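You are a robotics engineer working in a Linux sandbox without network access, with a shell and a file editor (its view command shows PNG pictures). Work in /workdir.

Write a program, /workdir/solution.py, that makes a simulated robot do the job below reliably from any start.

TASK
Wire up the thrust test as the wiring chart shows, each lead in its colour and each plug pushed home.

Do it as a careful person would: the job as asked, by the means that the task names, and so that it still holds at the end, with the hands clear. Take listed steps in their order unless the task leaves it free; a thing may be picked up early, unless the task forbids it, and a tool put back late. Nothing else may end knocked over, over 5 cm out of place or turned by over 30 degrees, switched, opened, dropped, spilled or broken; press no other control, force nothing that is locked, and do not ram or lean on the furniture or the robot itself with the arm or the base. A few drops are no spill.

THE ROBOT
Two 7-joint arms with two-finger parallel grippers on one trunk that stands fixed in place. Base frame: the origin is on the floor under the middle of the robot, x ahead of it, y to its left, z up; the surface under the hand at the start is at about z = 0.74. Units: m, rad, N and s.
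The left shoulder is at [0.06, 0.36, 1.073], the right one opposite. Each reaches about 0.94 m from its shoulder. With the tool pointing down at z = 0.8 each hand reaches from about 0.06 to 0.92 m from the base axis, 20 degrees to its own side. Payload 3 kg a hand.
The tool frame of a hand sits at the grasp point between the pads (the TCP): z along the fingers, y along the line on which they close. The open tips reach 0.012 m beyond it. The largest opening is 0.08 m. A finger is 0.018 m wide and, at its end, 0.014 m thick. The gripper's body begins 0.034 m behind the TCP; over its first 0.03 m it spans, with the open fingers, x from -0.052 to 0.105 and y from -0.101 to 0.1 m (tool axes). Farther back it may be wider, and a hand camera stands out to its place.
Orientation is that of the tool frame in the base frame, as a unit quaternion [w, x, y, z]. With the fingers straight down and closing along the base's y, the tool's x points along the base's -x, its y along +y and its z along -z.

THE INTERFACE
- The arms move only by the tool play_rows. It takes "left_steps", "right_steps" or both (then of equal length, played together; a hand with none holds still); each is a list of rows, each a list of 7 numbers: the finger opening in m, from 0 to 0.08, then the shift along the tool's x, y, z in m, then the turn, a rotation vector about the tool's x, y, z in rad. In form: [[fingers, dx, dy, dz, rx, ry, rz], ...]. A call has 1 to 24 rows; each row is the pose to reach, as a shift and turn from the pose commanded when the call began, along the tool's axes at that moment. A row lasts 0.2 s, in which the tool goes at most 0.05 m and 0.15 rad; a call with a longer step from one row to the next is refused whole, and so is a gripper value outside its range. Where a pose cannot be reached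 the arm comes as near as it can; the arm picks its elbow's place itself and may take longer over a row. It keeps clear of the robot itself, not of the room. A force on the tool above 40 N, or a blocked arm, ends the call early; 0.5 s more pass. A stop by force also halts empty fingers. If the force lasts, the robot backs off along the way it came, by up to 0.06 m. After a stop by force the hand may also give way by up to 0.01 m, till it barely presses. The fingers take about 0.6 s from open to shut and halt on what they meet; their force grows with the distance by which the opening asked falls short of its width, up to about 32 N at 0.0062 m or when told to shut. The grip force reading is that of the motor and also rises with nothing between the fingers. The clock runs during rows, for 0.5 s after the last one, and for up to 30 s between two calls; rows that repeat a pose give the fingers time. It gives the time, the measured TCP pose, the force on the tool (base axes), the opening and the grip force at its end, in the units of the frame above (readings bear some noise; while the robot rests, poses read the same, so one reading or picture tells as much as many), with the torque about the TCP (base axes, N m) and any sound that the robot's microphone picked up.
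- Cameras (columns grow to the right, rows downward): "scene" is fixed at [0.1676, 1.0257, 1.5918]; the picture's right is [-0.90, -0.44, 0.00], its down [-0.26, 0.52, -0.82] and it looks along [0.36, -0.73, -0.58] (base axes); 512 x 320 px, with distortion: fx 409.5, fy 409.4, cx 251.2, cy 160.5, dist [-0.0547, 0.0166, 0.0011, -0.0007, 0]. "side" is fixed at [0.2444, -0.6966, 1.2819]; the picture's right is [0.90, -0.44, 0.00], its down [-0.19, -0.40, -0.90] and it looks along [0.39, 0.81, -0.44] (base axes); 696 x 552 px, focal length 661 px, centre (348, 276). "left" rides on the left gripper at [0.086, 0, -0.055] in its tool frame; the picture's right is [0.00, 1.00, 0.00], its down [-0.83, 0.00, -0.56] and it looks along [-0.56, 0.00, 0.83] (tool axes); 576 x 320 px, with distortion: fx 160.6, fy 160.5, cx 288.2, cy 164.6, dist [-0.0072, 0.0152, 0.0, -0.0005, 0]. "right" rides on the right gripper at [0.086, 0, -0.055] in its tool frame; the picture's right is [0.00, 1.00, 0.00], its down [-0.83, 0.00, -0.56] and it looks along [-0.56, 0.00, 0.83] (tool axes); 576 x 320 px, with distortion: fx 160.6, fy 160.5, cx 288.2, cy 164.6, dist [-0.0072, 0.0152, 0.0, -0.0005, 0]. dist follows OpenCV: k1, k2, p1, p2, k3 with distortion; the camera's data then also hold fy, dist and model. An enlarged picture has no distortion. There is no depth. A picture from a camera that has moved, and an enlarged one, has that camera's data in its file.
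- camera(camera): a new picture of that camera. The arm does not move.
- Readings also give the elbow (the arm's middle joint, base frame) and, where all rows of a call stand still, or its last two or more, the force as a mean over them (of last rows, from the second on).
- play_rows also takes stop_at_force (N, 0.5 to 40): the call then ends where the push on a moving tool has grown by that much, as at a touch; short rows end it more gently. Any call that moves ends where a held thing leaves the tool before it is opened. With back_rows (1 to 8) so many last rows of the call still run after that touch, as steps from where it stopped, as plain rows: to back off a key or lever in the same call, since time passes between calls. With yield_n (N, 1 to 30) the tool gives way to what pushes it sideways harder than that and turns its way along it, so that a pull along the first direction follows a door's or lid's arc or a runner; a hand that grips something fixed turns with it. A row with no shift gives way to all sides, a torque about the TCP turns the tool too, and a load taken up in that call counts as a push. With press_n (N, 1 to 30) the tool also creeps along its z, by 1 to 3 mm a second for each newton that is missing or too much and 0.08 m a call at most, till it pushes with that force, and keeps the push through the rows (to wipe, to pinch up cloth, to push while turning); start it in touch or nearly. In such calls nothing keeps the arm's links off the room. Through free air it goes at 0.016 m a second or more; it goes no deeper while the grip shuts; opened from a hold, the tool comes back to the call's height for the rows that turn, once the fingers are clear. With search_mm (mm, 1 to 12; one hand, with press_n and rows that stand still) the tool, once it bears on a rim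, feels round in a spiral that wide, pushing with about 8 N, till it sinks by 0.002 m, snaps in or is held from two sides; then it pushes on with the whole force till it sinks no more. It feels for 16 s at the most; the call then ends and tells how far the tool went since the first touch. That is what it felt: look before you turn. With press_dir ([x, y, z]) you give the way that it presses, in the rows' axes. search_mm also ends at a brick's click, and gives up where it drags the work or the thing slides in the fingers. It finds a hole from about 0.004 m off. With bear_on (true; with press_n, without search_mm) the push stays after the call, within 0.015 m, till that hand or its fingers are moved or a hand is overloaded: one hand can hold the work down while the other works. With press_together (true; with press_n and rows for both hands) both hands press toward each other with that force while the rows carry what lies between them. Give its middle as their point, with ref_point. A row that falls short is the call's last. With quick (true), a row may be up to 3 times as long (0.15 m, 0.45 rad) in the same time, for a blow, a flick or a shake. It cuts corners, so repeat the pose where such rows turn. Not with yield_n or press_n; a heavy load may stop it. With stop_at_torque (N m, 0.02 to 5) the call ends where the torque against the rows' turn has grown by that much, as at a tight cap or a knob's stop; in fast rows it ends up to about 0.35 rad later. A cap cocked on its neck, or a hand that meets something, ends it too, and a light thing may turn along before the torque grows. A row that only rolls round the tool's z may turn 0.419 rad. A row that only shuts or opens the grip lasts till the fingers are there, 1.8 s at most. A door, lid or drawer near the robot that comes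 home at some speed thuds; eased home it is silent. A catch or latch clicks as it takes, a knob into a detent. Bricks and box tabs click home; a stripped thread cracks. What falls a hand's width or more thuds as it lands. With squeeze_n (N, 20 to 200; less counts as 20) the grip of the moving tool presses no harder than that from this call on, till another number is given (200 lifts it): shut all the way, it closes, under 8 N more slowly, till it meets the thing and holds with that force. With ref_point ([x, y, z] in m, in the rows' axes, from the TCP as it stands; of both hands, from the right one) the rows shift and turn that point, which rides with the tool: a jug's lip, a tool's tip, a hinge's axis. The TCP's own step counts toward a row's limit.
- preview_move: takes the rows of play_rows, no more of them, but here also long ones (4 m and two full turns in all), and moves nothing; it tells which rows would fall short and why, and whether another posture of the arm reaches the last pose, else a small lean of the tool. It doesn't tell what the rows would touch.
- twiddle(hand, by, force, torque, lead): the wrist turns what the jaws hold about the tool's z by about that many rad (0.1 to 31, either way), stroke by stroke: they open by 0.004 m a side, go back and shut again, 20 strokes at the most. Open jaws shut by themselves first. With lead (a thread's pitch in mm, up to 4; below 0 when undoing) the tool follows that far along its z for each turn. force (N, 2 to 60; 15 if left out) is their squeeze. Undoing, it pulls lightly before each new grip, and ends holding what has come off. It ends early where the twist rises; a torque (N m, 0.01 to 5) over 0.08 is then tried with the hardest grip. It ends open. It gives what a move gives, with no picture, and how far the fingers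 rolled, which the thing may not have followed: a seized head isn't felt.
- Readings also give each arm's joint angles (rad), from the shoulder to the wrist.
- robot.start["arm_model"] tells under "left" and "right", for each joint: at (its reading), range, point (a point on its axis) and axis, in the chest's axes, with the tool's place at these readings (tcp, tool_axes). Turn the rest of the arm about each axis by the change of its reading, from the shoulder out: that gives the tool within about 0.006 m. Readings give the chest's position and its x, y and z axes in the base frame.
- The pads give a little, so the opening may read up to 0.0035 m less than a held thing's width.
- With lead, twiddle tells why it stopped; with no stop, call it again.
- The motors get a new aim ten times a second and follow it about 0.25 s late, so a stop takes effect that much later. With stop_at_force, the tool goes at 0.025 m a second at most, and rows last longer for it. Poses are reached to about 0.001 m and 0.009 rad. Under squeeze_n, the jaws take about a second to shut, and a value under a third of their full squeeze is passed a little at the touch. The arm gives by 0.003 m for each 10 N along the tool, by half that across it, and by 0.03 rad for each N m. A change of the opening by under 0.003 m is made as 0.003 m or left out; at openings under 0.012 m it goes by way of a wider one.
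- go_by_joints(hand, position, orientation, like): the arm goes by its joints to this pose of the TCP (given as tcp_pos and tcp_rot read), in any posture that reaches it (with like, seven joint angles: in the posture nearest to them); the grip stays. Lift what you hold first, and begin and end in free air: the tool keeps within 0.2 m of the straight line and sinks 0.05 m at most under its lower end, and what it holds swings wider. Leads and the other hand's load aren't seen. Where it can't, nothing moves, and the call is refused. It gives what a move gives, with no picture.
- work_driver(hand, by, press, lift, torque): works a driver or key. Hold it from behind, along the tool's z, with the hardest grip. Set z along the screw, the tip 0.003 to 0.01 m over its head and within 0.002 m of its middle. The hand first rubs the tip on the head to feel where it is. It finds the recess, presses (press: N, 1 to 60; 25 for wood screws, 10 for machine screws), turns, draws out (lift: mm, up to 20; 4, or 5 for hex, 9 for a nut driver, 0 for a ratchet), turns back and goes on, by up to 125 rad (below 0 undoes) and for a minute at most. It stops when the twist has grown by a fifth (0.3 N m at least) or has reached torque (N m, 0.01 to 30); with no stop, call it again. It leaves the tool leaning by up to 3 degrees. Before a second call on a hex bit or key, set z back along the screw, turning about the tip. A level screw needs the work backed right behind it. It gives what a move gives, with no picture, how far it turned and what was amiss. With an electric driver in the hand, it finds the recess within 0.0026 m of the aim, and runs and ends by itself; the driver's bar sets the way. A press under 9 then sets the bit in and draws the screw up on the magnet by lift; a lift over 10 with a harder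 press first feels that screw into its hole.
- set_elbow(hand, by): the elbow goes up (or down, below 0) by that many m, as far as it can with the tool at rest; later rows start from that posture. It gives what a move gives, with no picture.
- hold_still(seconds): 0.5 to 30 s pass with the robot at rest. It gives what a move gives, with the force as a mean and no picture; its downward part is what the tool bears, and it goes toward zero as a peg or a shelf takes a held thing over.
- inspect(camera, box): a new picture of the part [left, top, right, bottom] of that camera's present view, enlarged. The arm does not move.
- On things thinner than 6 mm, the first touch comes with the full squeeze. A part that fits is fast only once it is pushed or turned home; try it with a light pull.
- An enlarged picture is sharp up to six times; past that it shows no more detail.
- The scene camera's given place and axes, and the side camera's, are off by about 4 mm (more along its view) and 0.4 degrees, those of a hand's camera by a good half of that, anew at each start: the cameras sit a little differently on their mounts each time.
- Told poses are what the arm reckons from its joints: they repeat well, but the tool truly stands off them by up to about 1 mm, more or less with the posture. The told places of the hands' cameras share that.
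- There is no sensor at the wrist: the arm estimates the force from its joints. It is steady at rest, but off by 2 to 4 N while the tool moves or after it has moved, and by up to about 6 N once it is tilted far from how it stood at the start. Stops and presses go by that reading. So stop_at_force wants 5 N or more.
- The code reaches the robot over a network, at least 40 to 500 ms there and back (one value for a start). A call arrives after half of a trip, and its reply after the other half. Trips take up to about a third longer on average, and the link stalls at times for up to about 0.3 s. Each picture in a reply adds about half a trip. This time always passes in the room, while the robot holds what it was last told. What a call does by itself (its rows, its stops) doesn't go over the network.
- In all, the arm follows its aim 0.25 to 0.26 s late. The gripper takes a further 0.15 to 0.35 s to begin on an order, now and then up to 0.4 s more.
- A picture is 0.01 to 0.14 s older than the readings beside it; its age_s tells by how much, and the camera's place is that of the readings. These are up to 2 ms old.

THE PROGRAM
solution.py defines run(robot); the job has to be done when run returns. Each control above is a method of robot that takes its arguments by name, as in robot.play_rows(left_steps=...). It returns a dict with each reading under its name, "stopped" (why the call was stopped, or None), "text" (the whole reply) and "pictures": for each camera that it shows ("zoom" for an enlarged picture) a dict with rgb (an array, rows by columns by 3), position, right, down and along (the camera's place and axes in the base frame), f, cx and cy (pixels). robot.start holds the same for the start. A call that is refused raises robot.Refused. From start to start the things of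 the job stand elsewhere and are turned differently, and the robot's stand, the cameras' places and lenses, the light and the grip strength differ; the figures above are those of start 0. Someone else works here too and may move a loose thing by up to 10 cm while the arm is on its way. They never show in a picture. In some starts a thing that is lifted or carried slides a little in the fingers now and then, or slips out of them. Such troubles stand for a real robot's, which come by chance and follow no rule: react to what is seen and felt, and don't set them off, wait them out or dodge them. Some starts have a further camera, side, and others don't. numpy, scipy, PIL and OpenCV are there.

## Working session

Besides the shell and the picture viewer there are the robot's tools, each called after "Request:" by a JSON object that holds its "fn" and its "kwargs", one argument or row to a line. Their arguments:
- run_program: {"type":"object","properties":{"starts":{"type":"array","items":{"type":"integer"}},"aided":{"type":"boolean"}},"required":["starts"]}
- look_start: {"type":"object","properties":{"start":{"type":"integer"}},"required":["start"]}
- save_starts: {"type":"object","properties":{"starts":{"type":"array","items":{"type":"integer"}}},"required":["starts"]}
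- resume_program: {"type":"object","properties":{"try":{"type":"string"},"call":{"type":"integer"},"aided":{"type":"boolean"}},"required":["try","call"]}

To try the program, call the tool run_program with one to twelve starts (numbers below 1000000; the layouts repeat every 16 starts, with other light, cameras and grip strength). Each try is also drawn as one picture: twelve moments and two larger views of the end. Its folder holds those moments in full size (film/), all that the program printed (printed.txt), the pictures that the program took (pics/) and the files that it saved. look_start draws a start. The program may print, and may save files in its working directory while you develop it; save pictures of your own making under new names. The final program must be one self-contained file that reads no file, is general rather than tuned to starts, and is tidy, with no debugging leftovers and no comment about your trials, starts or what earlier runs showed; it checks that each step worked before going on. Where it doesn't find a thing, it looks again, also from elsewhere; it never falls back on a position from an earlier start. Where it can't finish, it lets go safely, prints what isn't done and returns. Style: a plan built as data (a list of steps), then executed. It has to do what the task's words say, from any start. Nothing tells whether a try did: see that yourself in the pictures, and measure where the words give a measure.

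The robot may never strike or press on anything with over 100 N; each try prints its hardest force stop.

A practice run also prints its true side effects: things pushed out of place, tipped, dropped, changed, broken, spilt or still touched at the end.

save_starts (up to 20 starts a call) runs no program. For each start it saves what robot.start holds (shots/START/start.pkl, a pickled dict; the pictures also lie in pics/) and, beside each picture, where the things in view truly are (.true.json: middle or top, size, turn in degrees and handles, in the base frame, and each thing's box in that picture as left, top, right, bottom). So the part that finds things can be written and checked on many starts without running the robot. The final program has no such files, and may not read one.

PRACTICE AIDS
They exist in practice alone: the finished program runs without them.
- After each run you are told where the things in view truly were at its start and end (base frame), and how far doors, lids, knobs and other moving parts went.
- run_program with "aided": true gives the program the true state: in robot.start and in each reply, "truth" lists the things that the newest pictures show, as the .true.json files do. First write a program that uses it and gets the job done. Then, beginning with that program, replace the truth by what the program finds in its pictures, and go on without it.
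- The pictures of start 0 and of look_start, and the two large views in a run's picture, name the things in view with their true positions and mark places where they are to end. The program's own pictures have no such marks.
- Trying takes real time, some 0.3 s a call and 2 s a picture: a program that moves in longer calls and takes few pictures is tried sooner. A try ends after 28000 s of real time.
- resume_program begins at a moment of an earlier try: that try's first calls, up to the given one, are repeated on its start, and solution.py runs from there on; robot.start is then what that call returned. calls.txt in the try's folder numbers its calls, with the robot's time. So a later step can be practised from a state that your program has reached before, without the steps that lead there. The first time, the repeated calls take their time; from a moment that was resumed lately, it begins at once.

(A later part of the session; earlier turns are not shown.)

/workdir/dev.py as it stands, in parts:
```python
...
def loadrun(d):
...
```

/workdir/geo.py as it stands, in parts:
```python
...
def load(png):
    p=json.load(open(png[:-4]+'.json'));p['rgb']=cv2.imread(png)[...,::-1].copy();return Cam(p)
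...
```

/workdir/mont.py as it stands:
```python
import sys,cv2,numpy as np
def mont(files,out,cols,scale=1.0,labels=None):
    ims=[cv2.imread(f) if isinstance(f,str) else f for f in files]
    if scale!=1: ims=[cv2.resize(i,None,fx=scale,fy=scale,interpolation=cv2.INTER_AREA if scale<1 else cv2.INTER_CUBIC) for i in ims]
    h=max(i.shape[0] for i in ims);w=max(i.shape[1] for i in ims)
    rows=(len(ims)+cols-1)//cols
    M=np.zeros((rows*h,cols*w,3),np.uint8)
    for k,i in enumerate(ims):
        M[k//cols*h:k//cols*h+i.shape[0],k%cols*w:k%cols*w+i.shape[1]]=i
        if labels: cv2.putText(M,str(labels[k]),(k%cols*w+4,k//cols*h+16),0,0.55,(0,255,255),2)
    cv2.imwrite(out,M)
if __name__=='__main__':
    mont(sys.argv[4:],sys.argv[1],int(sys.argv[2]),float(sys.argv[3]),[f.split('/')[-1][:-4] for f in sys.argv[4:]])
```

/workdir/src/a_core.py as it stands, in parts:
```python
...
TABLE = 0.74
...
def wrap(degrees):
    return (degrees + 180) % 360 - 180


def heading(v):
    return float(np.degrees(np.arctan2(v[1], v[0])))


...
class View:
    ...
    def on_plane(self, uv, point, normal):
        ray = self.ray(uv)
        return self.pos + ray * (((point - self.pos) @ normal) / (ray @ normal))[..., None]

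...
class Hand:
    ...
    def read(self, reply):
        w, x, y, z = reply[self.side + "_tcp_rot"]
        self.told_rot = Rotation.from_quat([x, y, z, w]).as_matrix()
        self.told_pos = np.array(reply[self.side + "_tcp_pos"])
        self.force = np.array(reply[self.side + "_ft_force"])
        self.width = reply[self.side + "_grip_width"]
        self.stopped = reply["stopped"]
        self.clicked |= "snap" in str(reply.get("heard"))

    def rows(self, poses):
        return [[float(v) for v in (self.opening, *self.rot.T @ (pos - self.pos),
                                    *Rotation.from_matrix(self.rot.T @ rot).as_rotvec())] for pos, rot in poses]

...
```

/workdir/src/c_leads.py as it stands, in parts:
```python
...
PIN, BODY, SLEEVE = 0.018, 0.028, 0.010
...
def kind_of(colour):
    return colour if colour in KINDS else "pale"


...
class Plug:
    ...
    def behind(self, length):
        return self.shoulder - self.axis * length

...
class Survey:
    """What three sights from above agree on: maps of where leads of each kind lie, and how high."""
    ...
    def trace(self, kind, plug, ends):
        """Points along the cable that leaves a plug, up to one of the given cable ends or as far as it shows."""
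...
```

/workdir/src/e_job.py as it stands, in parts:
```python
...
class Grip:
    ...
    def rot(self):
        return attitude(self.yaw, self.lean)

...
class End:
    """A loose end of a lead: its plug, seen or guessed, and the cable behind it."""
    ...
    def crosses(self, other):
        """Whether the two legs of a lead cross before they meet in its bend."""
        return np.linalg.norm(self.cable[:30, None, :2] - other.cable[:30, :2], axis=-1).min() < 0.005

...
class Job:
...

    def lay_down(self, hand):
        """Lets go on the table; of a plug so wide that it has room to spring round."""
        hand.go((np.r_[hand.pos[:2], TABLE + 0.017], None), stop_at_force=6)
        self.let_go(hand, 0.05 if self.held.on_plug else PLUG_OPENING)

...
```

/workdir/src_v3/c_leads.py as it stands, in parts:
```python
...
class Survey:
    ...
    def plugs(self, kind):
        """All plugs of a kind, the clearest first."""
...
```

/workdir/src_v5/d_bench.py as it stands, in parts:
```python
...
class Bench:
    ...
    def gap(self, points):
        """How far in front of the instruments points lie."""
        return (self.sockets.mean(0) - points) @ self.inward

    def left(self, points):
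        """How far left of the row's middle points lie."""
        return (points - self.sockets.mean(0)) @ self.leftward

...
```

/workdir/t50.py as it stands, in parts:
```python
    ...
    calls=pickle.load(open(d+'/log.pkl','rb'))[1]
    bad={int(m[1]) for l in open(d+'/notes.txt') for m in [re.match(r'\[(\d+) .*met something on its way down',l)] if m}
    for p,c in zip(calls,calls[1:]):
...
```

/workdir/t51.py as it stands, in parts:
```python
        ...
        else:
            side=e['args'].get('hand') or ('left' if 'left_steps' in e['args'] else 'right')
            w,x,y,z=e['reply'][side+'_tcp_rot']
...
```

View /workdir/v/a.png

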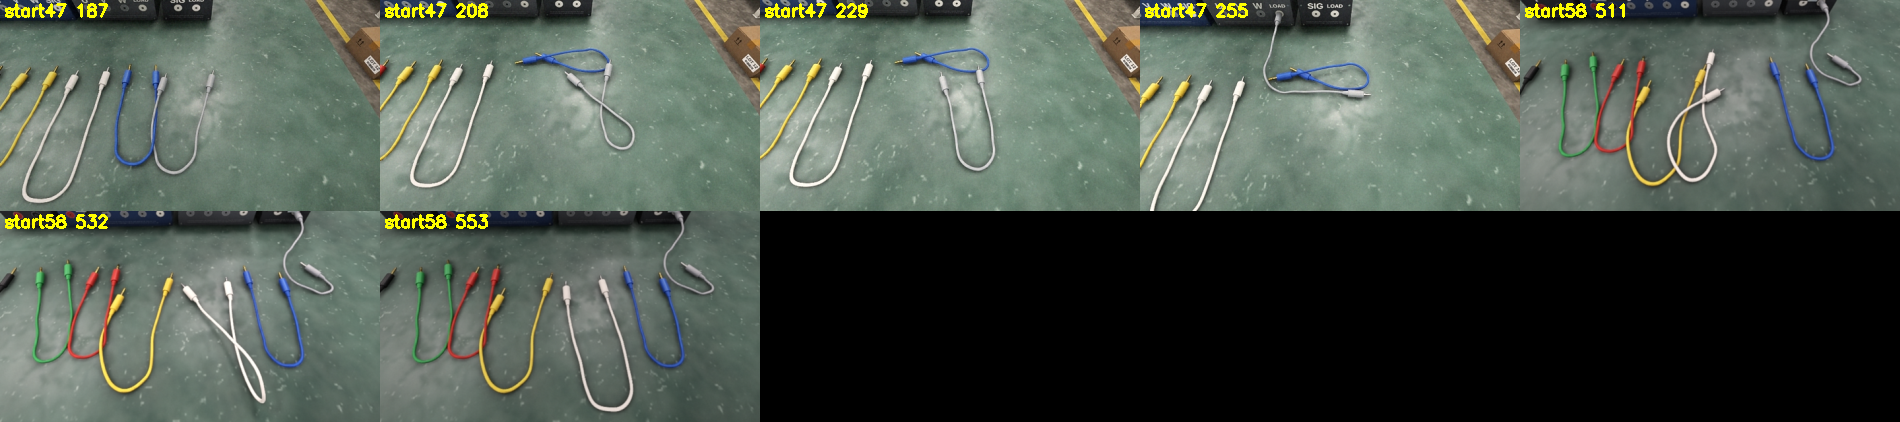

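```bash
cd /workdir && cat > t60.py <<'E'
from dev import *
import re
from multiprocessing import Pool
def one(d):
    ev=[(int(m[1]),m[2]) for l in open(d+'/notes.txt') for m in [re.match(r'\[(\d+) .*lay out (\w+) from',l)] if m]
    if not ev: return []
    log,calls,B,sight=loadrun(d);out=[];C={c['n']:c for c in calls}
    L=[l for l in log if 'survey' in l['stack']]
    def ends(i,k,near):
        S_=[sight(l) for l in L[i:i+3]];v=S_[1].view
        S=Survey(S_,v.on_plane(v.size/2,Z*TABLE,Z),(0.4,0.48));P=[p for p in S.plugs[k] if B.gap(p.middle)>0.04]
        st=[p.behind(BODY+SLEEVE) for p in P]
        E=[End(p,S.trace(k,p,st[:j]+st[j+1:])) for j,p in enumerate(P)]
        return sorted(E,key=lambda e:np.linalg.norm((e.plug.middle-near)[:2]))[:2]
    def turn(e):
        q=np.diff(e.cable[:,:2],axis=0);return np.sum(wrap(np.diff(np.degrees(np.arctan2(q[:,1],q[:,0])))))
    for n,col in ev:
        i=max(j for j in range(0,len(L),3) if L[j]['n']<n);k=kind_of(col)
        c=C[n];side='left' if 'left_steps' in c['args'] else 'right';at=np.array(c['reply'][side+'_tcp_pos'])
        if at[2]>0.8 or i+5>=len(L): continue
        a=ends(i,k,at)
        last=[c for c in calls if n<c['n']<L[i+3]['n'] and 'lay_down' in c['stack']]
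        if not last: continue
        b=ends(i+3,k,np.array(last[0]['reply'][side+'_tcp_pos']))
        out.append('%s %d %s %s before turn %.0f (%d) -> after turn %.0f crossed %s'%(d[5:],n,col,side,turn(a[0]),len(a[0].cable),turn(b[0]),len(b)>1 and b[0].crosses(b[1]))+' %s'%[(round(B.gap(e.plug.middle),2),round(B.left(e.plug.middle),2),round(heading(e.plug.axis))) for e in b])
    return out
for o in Pool(2).map(one,sorted(glob.glob('runs/019_*')+glob.glob('runs/020_*')),1): print(*[x.replace('np.float64','') for x in o],sep='\n')
E
OMP_NUM_THREADS=1 python3 t60.py
```

```text
019_start43 511 black left before turn -185 (68) -> after turn 183 crossed False [((0.21), (0.36), 2), ((0.19), (0.29), 3)]


019_start52 515 blue right before turn -157 (70) -> after turn 202 crossed False [((0.2), (-0.19), -25), ((0.08), (-0.27), -22)]
020_start37 197 grey right before turn -183 (70) -> after turn 177 crossed False [((0.2), (-0.31), 12), ((0.19), (-0.38), 3)]
020_start47 197 grey right before turn -166 (71) -> after turn 124 crossed True [((0.2), (-0.33), 41), ((0.18), (-0.39), -16)]
020_start47 218 grey right before turn 124 (69) -> after turn 169 crossed False [((0.2), (-0.31), 15), ((0.19), (-0.38), 5)]
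020_start49 450 black left before turn 181 (69) -> after turn 172 crossed False [((0.2), (0.38), 10), ((0.18), (0.31), 5)]
020_start49 844 green left before turn -32 (77) -> after turn 134 crossed False [((0.2), (-0.0), 15), ((0.2), (-0.05), -17)]
020_start58 521 white right before turn -231 (90) -> after turn -2 crossed True [((0.2), (-0.08), 36), ((0.19), (-0.15), 3)]
020_start58 542 white right before turn -2 (43) -> after turn 183 crossed False [((0.2), (-0.07), 4), ((0.19), (-0.14), 9)]
020_start58 778 yellow left before turn -176 (75) -> after turn 125 crossed True [((0.2), (0.04), 26), ((0.19), (-0.03), -18)]
020_start58 799 yellow left before turn -131 (69) -> after turn 179 crossed False [((0.2), (0.03), 7), ((0.2), (-0.02), -2)]
020_start58 1053 red left before turn -188 (70) -> after turn 164 crossed False [((0.21), (0.39), 10), ((0.19), (0.33), -5)]
020_start58 1557 grey right before turn 205 (82) -> after turn 415 crossed True [((0.22), (-0.26), -79), ((0.17), (-0.26), 140)]
020_start58 1989 grey right before turn -6 (50) -> after turn 188 crossed True [((0.2), (-0.24), 0), ((0.26), (-0.26), -23)]
020_start61 368 yellow left before turn 191 (75) -> after turn 183 crossed False [((0.21), (-0.04), 1), ((0.19), (-0.11), 4)]
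020_start68 284 white right before turn 183 (89) -> after turn 172 crossed False [((0.2), (-0.08), 1), ((0.19), (-0.16), 2)]
```

```bash
cd /workdir && grep -n "" runs/020_start49/notes.txt | sed -n '95,200p' | cut -c1-175
```

```text
95:[573 1112s]    touch 3.8 [ 2. -2. -1.] 
96:[574 1115s]    push 0.4 [-9. -2.  2.] snap False
97:[575 1116s]    push -0.1 [-16.  -2.   3.] snap False
98:[585 1130s] red -> 2: gap 0.182 left 0.111 yaw -99 z 0.748 clutter 0.0
99:[590 1140s]    close 0.80
100:[596 1157s]    lean 23.1 hold [-15.9   0.   15.2] fingers 7.2
101:[599 1167s]    touch 10.5 [ 3. -0. -1.] 
102:[600 1170s]    push 3.0 [-13.  -1.   4.]  False
103:[601 1173s]    push -1.6 [-26.   1.   5.] snap False
104:[617 1196s] green -> 10: gap 0.157 left 0.207 yaw -76 z 0.746 clutter 232.94091796875
105:[617 1196s]    rearrange behind 0.114 clutter 0 cost 1.19 by [-0.127  0.028 -0.003] turn 36 -> gap 0.235 left 0.282 yaw -40
106:[633 1230s] green -> 10: gap 0.241 left 0.274 yaw -44 z 0.746 clutter 234.867919921875
107:[633 1230s]    rearrange behind -0.012 clutter 0 cost 0.47 by [ 0.125 -0.433 -0.006] turn 69 -> gap 0.120 left -0.167 yaw 0
108:[638 1238s]    close 0.60
109:[659 1289s] green -> 10: gap 0.120 left -0.187 yaw -12 z 0.748 clutter 9.05712890625
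110:[665 1300s]    close 0.51
111:[670 1316s]    lean 11.4 hold [-17.    0.   11.7] fingers 8.4
112:[670 1316s] Setback: the green plug sits askew in the fingers.
113:[682 1336s] green -> 10: gap 0.121 left -0.189 yaw -20 z 0.748 clutter 40.5
114:[687 1342s]    close 0.55
115:[692 1357s]    lean 9.9 hold [-17.    0.   11.5] fingers 8.3
116:[692 1357s] Setback: the green plug sits askew in the fingers.
117:[704 1377s] green -> 10: gap 0.121 left -0.190 yaw -19 z 0.747 clutter 33.75
118:[709 1384s]    close 0.59
119:[714 1399s]    lean 10.2 hold [-17.3   0.   10.9] fingers 8.3
120:[714 1399s] Setback: the green plug sits askew in the fingers.
121:[726 1419s] green -> 10: gap 0.120 left -0.191 yaw -18 z 0.747 clutter 47.25
122:[731 1426s]    close 0.59
123:[736 1441s]    lean 9.8 hold [-17.1   0.   11.3] fingers 8.3
124:[736 1441s] Setback: the green plug sits askew in the fingers.
125:[748 1462s] green -> 10: gap 0.120 left -0.191 yaw -17 z 0.748 clutter 32.48876953125
126:[753 1468s]    close 0.56
127:[757 1478s] Setback: the green plug did not get to its socket.
128:[769 1496s] green -> 10: gap 0.121 left -0.191 yaw -14 z 0.747 clutter 18.0
129:[774 1503s]    close 0.55
130:[779 1519s]    lean 8.1 hold [-17.4   0.   10.3] fingers 8.2
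131:[779 1519s] Setback: the green plug sits askew in the fingers.
132:[791 1538s] green -> 10: gap 0.121 left -0.192 yaw -16 z 0.748 clutter 18.0
133:[796 1545s]    close 0.56
134:[801 1560s]    lean 8.1 hold [-17.3   0.   10.4] fingers 8.2
135:[801 1560s] Setback: the green plug sits askew in the fingers.
136:[813 1580s] green -> 10: gap 0.123 left -0.193 yaw -18 z 0.748 clutter 18.03955078125
137:[818 1587s]    close 0.61
138:[823 1602s]    lean 8.9 hold [-17.5   0.   10.2] fingers 8.3
139:[823 1602s] Setback: the green plug sits askew in the fingers.
140:[835 1623s] green untangle behind 0.017 turn 0 left False [np.int64(7), np.int64(7)]
141:[841 1634s]    close 0.80
142:[844 1641s]    lay out green from -0.19 length 0.320 []
143:[844 1641s]    lane -0.16
144:[844 1641s]    lane -0.04
145:[857 1700s] green -> 5: gap 0.187 left -0.001 yaw 15 z 0.746 clutter 0.0
146:[862 1707s]    close 0.78
147:[867 1722s]    lean 22.5 hold [-15.8   0.   15.5] fingers 7.6
148:[870 1732s]    touch 3.8 [ 1. -2. -1.] 
149:[871 1734s]    push 1.3 [-10.  -0.   3.]  False
150:[872 1736s]    push -0.6 [-27.   3.   7.] snap False
151:[882 1751s] green -> 10: gap 0.201 left -0.069 yaw -91 z 0.747 clutter 0.0
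152:[882 1751s]    rearrange behind 0.017 clutter 0 cost 0.06 by [ 0.004 -0.075 -0.008] turn 131 -> gap 0.180 left -0.127 yaw 0
153:[887 1760s]    close 0.74
154:[903 1790s] green -> 10: gap 0.181 left -0.120 yaw -15 z 0.747 clutter 0.0
155:[909 1802s]    close 0.68
156:[914 1816s]    lean 22.6 hold [-15.6   0.   16.1] fingers 8.5
157:[917 1826s]    touch 10.7 [ 0.  1. -1.] 
158:[918 1829s]    push 0.9 [-10.  -2.   3.] snap False
159:[919 1830s]    push 0.4 [-15.  -2.   5.] snap False
160:[928 1847s]    seat red out -1.0 share 0.97 [0.97, 0.62, 0.56, 0.25, 0.25]
161:[932 1850s]    seat black out -0.7 share 0.97 [0.97, 0.75, 0.19, 0.06, 0.06]
162:[936 1854s]    seat red out -0.2 share 0.94 [0.94, 0.62, 0.41, 0.31, 0.28]
163:[940 1857s]    seat black out -0.5 share 0.97 [0.97, 0.81, 0.41, 0.25, 0.19]
164:[944 1861s]    seat yellow out -0.4 share 0.94 [0.94, 0.62, 0.5, 0.12, 0.12]
165:[948 1864s]    seat green out -0.5 share 0.94 [0.94, 0.5, 0.28, 0.06, 0.06]
166:[952 1867s]    seat blue out -0.5 share 0.88 [0.88, 0.66, 0.47, 0.31, 0.09]
167:[956 1870s]    seat pale out -0.8 share 0.84 [0.84, 0.44, 0.38, 0.12, 0.06]
168:[960 1874s]    seat yellow out -0.4 share 0.81 [0.81, 0.5, 0.5, 0.44, 0.25]
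169:[965 1883s]    seat blue out -0.8 share 1.00 [1.0, 0.38, 0.47, 0.31, 0.16]
170:[969 1887s]    seat green out -0.9 share 0.75 [0.75, 0.41, 0.38, 0.22, 0.12]
171:[973 1891s]    seat pale out -0.6 share 1.00 [1.0, 0.53, 0.47, 0.19, 0.16]
172:[977 1894s]    seat pale out -0.6 share 0.97 [0.97, 0.66, 0.41, 0.12, 0.12]
173:[981 1898s]    seat pale out -0.5 share 1.00 [1.0, 0.66, 0.47, 0.34, 0.25]
174:[982 1902s] All plugs are home.
```

```bash
cd /workdir && grep -n "" runs/020_start58/notes.txt | sed -n '44,56p;283,345p' | cut -c1-175; grep -E "^\[(1[6-9][0-9][0-9]|2[0-9][0-9][0-9]) " runs/020_start58/notes.txt | grep -E "lean|touch|push|seat|search" | cut -c1-120 | head -70
```

```text
44:[285 475s]    rearrange behind 0.017 clutter 10 cost 0.81 by [ 0.12  -0.058 -0.006] turn 26 -> gap 0.100 left -0.337 yaw -1
45:[290 487s]    close 0.74
46:[305 518s]    pale [ 0.   -0.03] 2.86
47:[311 527s]    pale [ 0.03 -0.  ] 2.86
48:[311 527s] grey -> 13: gap 0.104 left -0.343 yaw -26 z 0.745 clutter 0.0
49:[316 534s]    close 0.69
50:[321 545s]    lean 22.8 hold [-15.3   0.   16.9] fingers 3.4
51:[324 555s]    touch 4.5 [ 1. -0. -1.] 
52:[325 558s]    push -0.0 [-9.  1.  1.] snap False
53:[326 559s]    push -0.1 [-15.   0.   2.] snap False
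54:[336 574s]    pale [-0.04  0.02] 2.86
55:[342 581s]    pale [-0.35] 2.86
56:[348 589s]    pale [-0.01 -0.12] 2.86
283:[1285 2656s]    pale [-0.04] 2.86
284:[1291 2665s]    pale [] 2.86
285:[1297 2672s]    pale [] 2.86
286:[1303 2680s]    pale [] 2.86
287:[1309 2689s]    pale [] 2.86
288:[1315 2697s]    pale [-0.31] 2.86
289:[1321 2706s]    pale [-0.01 -0.26] 2.86
290:[1327 2715s]    pale [-0.03] 2.86
291:[1331 2721s]    seat pale out 0.0 share 0.00 [0.0, 0.0, 0.0, 0.0, 0.0]
292:[1335 2724s]    seat pale out 0.0 share 0.00 [0.0, 0.0, 0.0, 0.0, 0.0]
293:[1339 2728s]    seat pale out 0.0 share 0.00 [0.0, 0.0, 0.0, 0.0, 0.0]
294:[1343 2732s]    seat pale out 0.0 share 0.00 [0.0, 0.0, 0.0, 0.0, 0.0]
295:[1347 2736s]    seat pale out 0.0 share 0.00 [0.0, 0.0, 0.0, 0.0, 0.0]
296:[1353 2742s]    rearrange behind 0.050 clutter 0 cost 0.54 by [-0.03  -0.026 -0.004] turn 0 -> gap 0.162 left -0.344 yaw 37
297:[1357 2754s] Setback: the fingers closed to 12.2 mm at the grey lead.
298:[1367 2768s]    pale [-0.06] 2.86
299:[1373 2777s]    pale [-0.01] 2.86
300:[1379 2785s]    pale [-0.05] 2.86
301:[1385 2794s]    pale [-0.03] 2.86
302:[1391 2803s]    pale [] 2.86
303:[1397 2812s]    pale [] 2.86
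304:[1403 2820s]    pale [] 2.86
305:[1409 2828s]    pale [] 2.86
306:[1415 2837s]    pale [-0.3] 2.86
307:[1421 2845s]    pale [-0.01 -0.22] 2.86
308:[1427 2852s]    pale [0.] 2.86
309:[1427 2852s] grey -> 11: gap 0.140 left -0.323 yaw 38 z 0.745 clutter 0.052734375
310:[1432 2860s]    close 0.78
311:[1437 2877s]    lean 22.4 hold [-15.3   0.   16.9] fingers 5.6
312:[1440 2887s]    touch 5.1 [1. 0. 0.] 
313:[1441 2890s]    push 3.1 [-16.  -1.   2.]  False
314:[1442 2892s]    push -1.6 [-27.  -2.   2.]  False
315:[1443 2894s]    push -7.4 [-27.   0.   1.]  False
316:[1451 2908s]    seat pale out 2.4 share 0.88 [0.88, 0.78, 0.38, 0.41, 0.31]
317:[1456 2919s]    push 5.4 [ 1. -0.  2.]  True
318:[1457 2922s]    push 4.7 [ 0. -0.  1.]  True
319:[1458 2926s]    push 1.7 [-27.  -0.   0.]  False
320:[1466 2938s]    seat pale out 2.5 share 0.88 [0.84, 0.88, 0.44, 0.44, 0.06]
321:[1471 2949s]    push 5.5 [ 0. -2. -2.]  True
322:[1472 2951s]    push 5.0 [ 1. -1. -1.]  True
323:[1473 2955s]    push 1.9 [-31.  -3.   2.]  False
324:[1481 2968s]    seat pale out 2.4 share 0.91 [0.91, 0.81, 0.44, 0.38, 0.28]
325:[1486 2980s]    push 4.2 [ 1. -0.  2.]  True
326:[1487 2983s]    push 4.2 [-3. -1.  3.]  True
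327:[1488 2986s]    push 0.2 [-28.  -3.   4.]  False
328:[1496 2998s]    seat pale out 2.7 share 0.84 [0.84, 0.81, 0.47, 0.44, 0.06]
329:[1501 3009s]    push 4.0 [ 1.  0. -1.]  True
330:[1502 3012s]    push 3.9 [-3.  1. -1.]  True
331:[1503 3015s]    push 0.2 [-26.   0.   3.]  False
332:[1511 3026s]    seat pale out 2.0 share 0.88 [0.88, 0.81, 0.28, 0.41, 0.22]
333:[1515 3030s]    seat pale out 1.9 share 0.69 [0.69, 0.62, 0.31, 0.38, 0.22]
334:[1530 3066s]    seat pale out -0.3 share 0.88 [0.88, 0.56, 0.38, 0.28, 0.0]
335:[1536 3087s]    lay out grey from -0.31 length 0.280 [-0.11]
336:[1536 3087s]    lane -0.28
337:[1536 3087s]    lane -0.28
338:[1549 3136s]    pale [0.04 0.2 ] 2.86
339:[1549 3136s] grey untangle behind 0.017 turn 0 right True [np.int64(0), np.int64(0)]
340:[1554 3144s]    close 0.71
341:[1557 3152s]    lay out grey from -0.25 length 0.280 [-0.11]
342:[1557 3152s]    lane -0.22
343:[1557 3152s]    lane -0.28
344:[1570 3208s]    pale [0.   0.35] 2.86
345:[1570 3208s] grey untangle behind 0.017 turn 0 right True [np.int64(0), np.int64(0)]
[1671 3387s]    lean 21.9 hold [-15.2   0.   17. ] fingers 3.4
[1674 3398s]    touch 4.8 [ 4. -1. -0.] 
[1675 3400s]    push 0.6 [-8. -2.  2.] snap False
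[1676 3402s]    push -0.9 [-11.  -2.   2.] snap False
[1764 3531s]    seat pale out 0.0 share 0.00 [0.0, 0.0, 0.0, 0.0, 0.0]
[1768 3535s]    seat pale out 0.0 share 0.00 [0.0, 0.0, 0.0, 0.0, 0.0]
[1772 3538s]    seat pale out 0.0 share 0.00 [0.0, 0.0, 0.0, 0.0, 0.0]
[1776 3542s]    seat pale out 0.0 share 0.00 [0.0, 0.0, 0.0, 0.0, 0.0]
[1780 3545s]    seat pale out 0.0 share 0.00 [0.0, 0.0, 0.0, 0.0, 0.0]
[1838 3660s]    lean 19.3 hold [-15.2   0.   16.9] fingers 3.8
[1841 3670s]    touch 8.5 [ 4. -0.  0.] 
[1842 3673s]    push 4.8 [ 3. -0.  2.]  True
[1843 3676s]    push 3.0 [-22.  -2.   5.]  False
[1844 3679s]    push -5.8 [-29.  -2.   5.] snap False
[1853 3696s]    seat red out -0.6 share 0.97 [0.97, 0.38, 0.47, 0.25, 0.25]
[1857 3700s]    seat black out -1.7 share 0.94 [0.94, 0.38, 0.44, 0.28, 0.16]
[1861 3703s]    seat red out -0.5 share 0.81 [0.81, 0.56, 0.47, 0.19, 0.12]
[1865 3707s]    seat black out -0.8 share 0.91 [0.91, 0.72, 0.44, 0.28, 0.19]
[1869 3710s]    seat yellow out -0.1 share 0.81 [0.81, 0.78, 0.47, 0.12, 0.12]
[1873 3714s]    seat green out -0.2 share 0.69 [0.69, 0.66, 0.5, 0.12, 0.12]
[1877 3717s]    seat blue out 0.2 share 0.94 [0.94, 0.84, 0.5, 0.34, 0.16]
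[1881 3720s]    seat pale out 0.1 share 0.88 [0.88, 0.72, 0.47, 0.12, 0.12]
[1886 3730s]    seat yellow out -0.2 share 0.75 [0.75, 0.41, 0.59, 0.41, 0.22]
[1890 3735s]    seat blue out -0.4 share 0.88 [0.88, 0.72, 0.53, 0.5, 0.25]
[1894 3739s]    seat green out -0.3 share 0.84 [0.84, 0.81, 0.47, 0.34, 0.22]
[1898 3742s]    seat pale out 0.2 share 1.00 [1.0, 0.66, 0.41, 0.5, 0.06]
[1902 3746s]    seat pale out -0.4 share 0.91 [0.91, 0.69, 0.38, 0.22, 0.06]
[1962 3856s]    seat pale out -0.6 share 0.88 [0.88, 0.47, 0.34, 0.25, 0.03]
[2012 4021s]    lean 40.3 hold [-12.3   0.   17.7] fingers 3.8
[2034 4063s]    lean 39.4 hold [-13.2   0.   16. ] fingers 3.6
[2059 4117s]    lean 26.8 hold [-15.4   0.   16.4] fingers 3.5
[2062 4127s]    touch 6.0 [ 4. -2. -2.] 
[2063 4130s]    push 2.8 [-14.  -2.   4.]  False
[2064 4132s]    push -0.3 [-30.  -2.   7.] snap False
[2105 4209s]    lean 39.5 hold [-13.    0.   16.3] fingers 3.6
[2127 4249s]    lean 31.8 hold [-15.5   0.   13.2] fingers 4.0
[2130 4259s]    touch 13.0 [ 1. -1. -1.] 
[2131 4276s]    search [12.7  2.  -7.1] [-7.  2.  1.]  False
[2134 4286s]    lean 31.9 hold [-15.4   0.   13.2] fingers 4.0
[2137 4296s]    touch 12.7 [ 2.  0. -0.] 
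[2138 4313s]    search [12.7  2.8 -7.2] [-8.  3.  3.]  False
[2161 4358s]    lean 39.5 hold [-13.1   0.   16.2] fingers 3.6
[2172 4380s]    seat red out -0.8 share 0.97 [0.97, 0.5, 0.44, 0.25, 0.19]
[2176 4383s]    seat black out -1.3 share 0.91 [0.91, 0.47, 0.22, 0.12, 0.09]
[2180 4386s]    seat red out -0.6 share 0.97 [0.97, 0.41, 0.5, 0.25, 0.19]
[2184 4391s]    seat black out -0.6 share 0.81 [0.81, 0.81, 0.44, 0.22, 0.16]
[2188 4395s]    seat yellow out -0.3 share 0.81 [0.81, 0.66, 0.44, 0.12, 0.12]
[2192 4399s]    seat green out 0.1 share 0.81 [0.81, 0.72, 0.53, 0.12, 0.12]
[2196 4402s]    seat blue out 0.3 share 0.97 [0.97, 0.84, 0.44, 0.28, 0.16]
[2200 4406s]    seat pale out 0.2 share 0.94 [0.94, 0.72, 0.41, 0.09, 0.09]
[2205 4416s]    seat yellow out -0.4 share 0.81 [0.81, 0.66, 0.47, 0.31, 0.25]
[2209 4419s]    seat blue out -0.5 share 0.91 [0.91, 0.75, 0.56, 0.5, 0.28]
[2213 4422s]    seat green out -0.6 share 0.84 [0.84, 0.72, 0.53, 0.25, 0.22]
[2217 4426s]    seat pale out -0.0 share 0.94 [0.94, 0.53, 0.38, 0.53, 0.09]
[2221 4430s]    seat pale out -0.5 share 0.94 [0.94, 0.56, 0.47, 0.06, 0.06]
```

```bash
cd /workdir && cat > t61.py <<'E'
import pickle,sys,numpy as np
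from scipy.spatial.transform import Rotation as R
np.set_printoptions(precision=1,suppress=True,linewidth=200)
calls=pickle.load(open('runs/'+sys.argv[1]+'/log.pkl','rb'))[1]
for rng in sys.argv[2:]:
  a,b=map(int,rng.split(':'))
  for c in calls:
    if a<=c['n']<=b and c['name']=='play_rows':
        side='left' if 'left_steps' in c['args'] else 'right';rows=c['args'][side+'_steps'];r=c['reply']
        w,x,y,z=r[side+'_tcp_rot'];rot=R.from_quat([x,y,z,w])
        print(c['n'],len(rows),'by',rot.apply(rows[-1][1:4])*1000,'stop',c['args'].get('stop_at_force'),'->',np.array(r[side+'_tcp_pos'])*1000,'lean %.1f'%rot.as_euler('ZYX',degrees=True)[1],np.array(r[side+'_ft_force']),'w %.1f'%(1000*r[side+'_grip_width']),r[side+'_finger_force'],str(r['stopped'])[:90],r.get('heard'))
  print()
E
python3 t61.py 020_start58 1439:1444 1454:1459 1469:1474 1841:1845 872:876; python3 - <<'E'
import pickle
calls=pickle.load(open('/workdir/runs/020_start58/log.pkl','rb'))[1]
for c in calls:
    if c['n'] in(1441,1456): print(c['reply']['text'][:900])
E
```

```text
1440 13 by [22.3 -0.5  0.6] stop 7 -> [ 732.7 -163.8  790.2] lean 22.6 [1.4 0.2 0.3] w 11.6 22.8 stopped in row 13 (right hand): the force on the tool changed by as much as was asked; the None
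1441 9 by [ 8.1 -0.1 -0.1] stop 20 -> [ 734.7 -163.8  789.9] lean 22.1 [-15.7  -0.6   2.4] w 11.6 22.9 None None
1442 9 by [ 8.6 -0.2  0.2] stop 28 -> [ 739.4 -164.   788.9] lean 21.6 [-27.3  -2.5   2.4] w 11.6 22.4 None None
1443 7 by [ 6.4 -0.   1.4] stop 37 -> [ 745.2 -164.3  788.9] lean 22.1 [-26.9   0.5   1. ] w 11.9 23.3 None None
1444 6 by [0. 0. 0.] stop None -> [ 745.  -164.5  789. ] lean 22.0 [ 0.9  0.5 -0.6] w 22.7 0.0 None None

1454 5 by [  0.    0.1 -45. ] stop 8 -> [ 711.5 -164.1  786.2] lean 18.1 [1.9 0.5 0.6] w 15.4 0.1 None None
1455 6 by [0. 0. 0.] stop None -> [ 711.5 -164.2  786.4] lean 18.1 [2.3 0.3 0.9] w 5.1 23.1 None None
1456 8 by [ 7.4 -0.1 -0.1] stop 20 -> [ 711.4 -163.2  786.1] lean 17.5 [ 0.9 -0.2  1.5] w 5.1 22.6 stopped in row 8 (right hand): the force on the tool changed by as much as was asked; the  None
1457 11 by [10.9 -0.5  0.3] stop 28 -> [ 712.1 -163.2  785.6] lean 17.8 [ 0.  -0.1  0.7] w 5.4 23.1 stopped in row 11 (right hand): the force on the tool changed by as much as was asked; the None
1458 13 by [12.7 -0.6  0.7] stop 37 -> [ 715.1 -163.4  784.6] lean 17.6 [-26.8  -0.2   0.3] w 5.9 23.2 None None
1459 6 by [0. 0. 0.] stop None -> [ 715.1 -163.5  785.1] lean 17.6 [ 1.2  0.6 -0.6] w 23.0 0.1 None None

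1469 5 by [ -0.   -0.1 -45. ] stop 8 -> [ 733.4 -163.7  783.2] lean 17.9 [ 1.1 -0.8 -1.4] w 23.2 0.0 None None
1470 6 by [0. 0. 0.] stop None -> [ 733.2 -163.9  783.3] lean 17.9 [ 0.4 -2.  -1.8] w 11.9 22.6 None None
1471 8 by [ 7.5 -0.1 -0. ] stop 20 -> [ 733.3 -164.   783.2] lean 17.7 [ 0.5 -1.5 -1.8] w 11.9 23.3 stopped in row 8 (right hand): the force on the tool changed by as much as was asked; the  None
1472 11 by [11.  -0.1  0.2] stop 28 -> [ 733.8 -164.   782.4] lean 17.8 [ 1.2 -0.7 -1.2] w 11.9 23.2 stopped in row 10 (right hand): the force on the tool changed by as much as was asked; the None
1473 13 by [13.  -0.3  0.8] stop 37 -> [ 736.9 -163.8  782.3] lean 17.2 [-31.   -2.9   2.4] w 11.9 23.3 None None
1474 6 by [0. 0. 0.] stop None -> [ 737.  -164.3  782.3] lean 17.1 [ 1.  -2.  -2.1] w 22.4 0.1 None None

1841 13 by [23.2 -0.4  0.2] stop 7 -> [ 730.1 -247.7  790.9] lean 19.2 [ 3.9 -0.5  0.3] w 11.6 23.3 stopped in row 10 (right hand): the force on the tool changed by as much as was asked; the None
1842 12 by [11.5 -0.2 -0.1] stop 20 -> [ 733.8 -247.6  790.8] lean 18.9 [ 3.2 -0.1  1.5] w 11.6 22.6 stopped in row 12 (right hand): the force on the tool changed by as much as was asked; the None
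1843 11 by [10.3 -0.3  0.1] stop 28 -> [ 735.6 -247.8  789.9] lean 18.6 [-21.5  -1.5   4.6] w 11.9 23.0 None None
1844 12 by [11.  -0.2  1.1] stop 37 -> [ 744.4 -247.8  790.1] lean 19.1 [-28.9  -2.4   5.1] w 11.9 22.9 None snap
1845 6 by [0. 0. 0.] stop None -> [ 744.4 -247.8  790.1] lean 19.0 [ 1.   0.4 -0.6] w 22.7 0.1 None None

872 13 by [23.  -1.1  0.8] stop 7 -> [728.7 166.6 788.5] lean 22.5 [-2.2 -1.2 -2.6] w 11.9 23.0 stopped in row 10 (left hand): the force on the tool changed by as much as was asked; the  None
873 4 by [0. 0. 0.] stop None -> [735.3 166.6 789.1] lean 21.9 [-2.9 -1.7 -0.1] w 11.9 23.1 stopped in row 4 (left hand): it sank and bears again, or is held from two sides; the comm None
874 8 by [ 7.4 -0.1 -0. ] stop 20 -> [737.6 166.5 789. ] lean 21.6 [-18.3   1.4   3.9] w 11.9 23.1 None None
875 8 by [ 7.6 -0.1  0.1] stop 28 -> [740.6 166.5 788.5] lean 21.8 [-33.1   4.    6.9] w 12.2 23.1 None snap
876 6 by [0. 0. 0.] stop None -> [740.6 166.5 788.6] lean 21.9 [-1.9 -0.6 -0.7] w 23.0 0.1 None None

clock: 2889.6
left_tcp_pos: [0.4198, 0.4993, 1.0501]
left_tcp_rot: [-0.001, -0.001, 1.0, 0.0]
left_ft_force: [-0.4, -1.1, -1.2]
left_wrist_torque: [-0.12, -0.09, -0.3]
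left_grip_width: 0.0799
left_finger_force: 0.0
left_joint angles: [-0.361, -0.473, -0.007, 2.606, -0.003, 1.011, -0.365]
left_elbow: [-0.006, 0.3362, 1.392]
right_tcp_pos: [0.7347, -0.1638, 0.7899]
right_tcp_rot: [0.192, 0.008, 0.981, -0.003]
right_ft_force: [-15.7, -0.6, 2.4]
right_wrist_torque: [-0.04, -0.02, 0.09]
right_grip_width: 0.0116
right_finger_force: 22.9
right_joint angles: [0.614, 0.82, -0.312, 1.819, 0.314, 0.187, 0.155]
right_elbow: [0.3068, -0.2168, 1.2309]
right joints allow a turn about the tool's z of: [2.443, -4.712]
chest position: [-0.0006, 0.0, 1.073]
chest axes: [[1.0, 0.0, 0.0005], [0.0, 1.0, 0.0], [-0.0005, 0.0, 1.0]]
clock: 2919.4
left_tcp_pos: [0.4203, 0.4994, 1.0499]
left_tcp_rot: [-0.001, -0.001, 1.0, 0.0]
left_ft_force: [-0.7, -0.7, -0.2]
left_wrist_torque: [0.04, -0.23, -0.32]
left_grip_width: 0.0799
left_finger_force: 0.1
left_joint angles: [-0.361, -0.473, -0.007, 2.606, -0.003, 1.011, -0.365]
left_elbow: [-0.006, 0.3362, 1.392]
right_tcp_pos: [0.7114, -0.1632, 0.7861]
right_tcp_rot: [0.152, 0.008, 0.988, -0.001]
right_ft_force: [0.9, -0.2, 1.5]
right_wrist_torque: [0.02, 0.18, -0.11]
right_grip_width: 0.0051
right_finger_force: 22.6
right_joint angles: [0.389, 0.742, -0.101, 1.876, -0.14, 0.239, 0.471]
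right_elbow: [0.3169, -0.264, 1.2499]
right joints allow a turn about the tool's z of: [2.443, -4.712]
chest position: [0.0001, -0.0, 1.0731]
chest axes: [[1.0, 0.0, 0.0], [0.0, 1.0, 0.0], [0.0, 0.0, 1.0]]
stopped in row 8 (right hand): the force on the tool changed by as much as was asked; the
```

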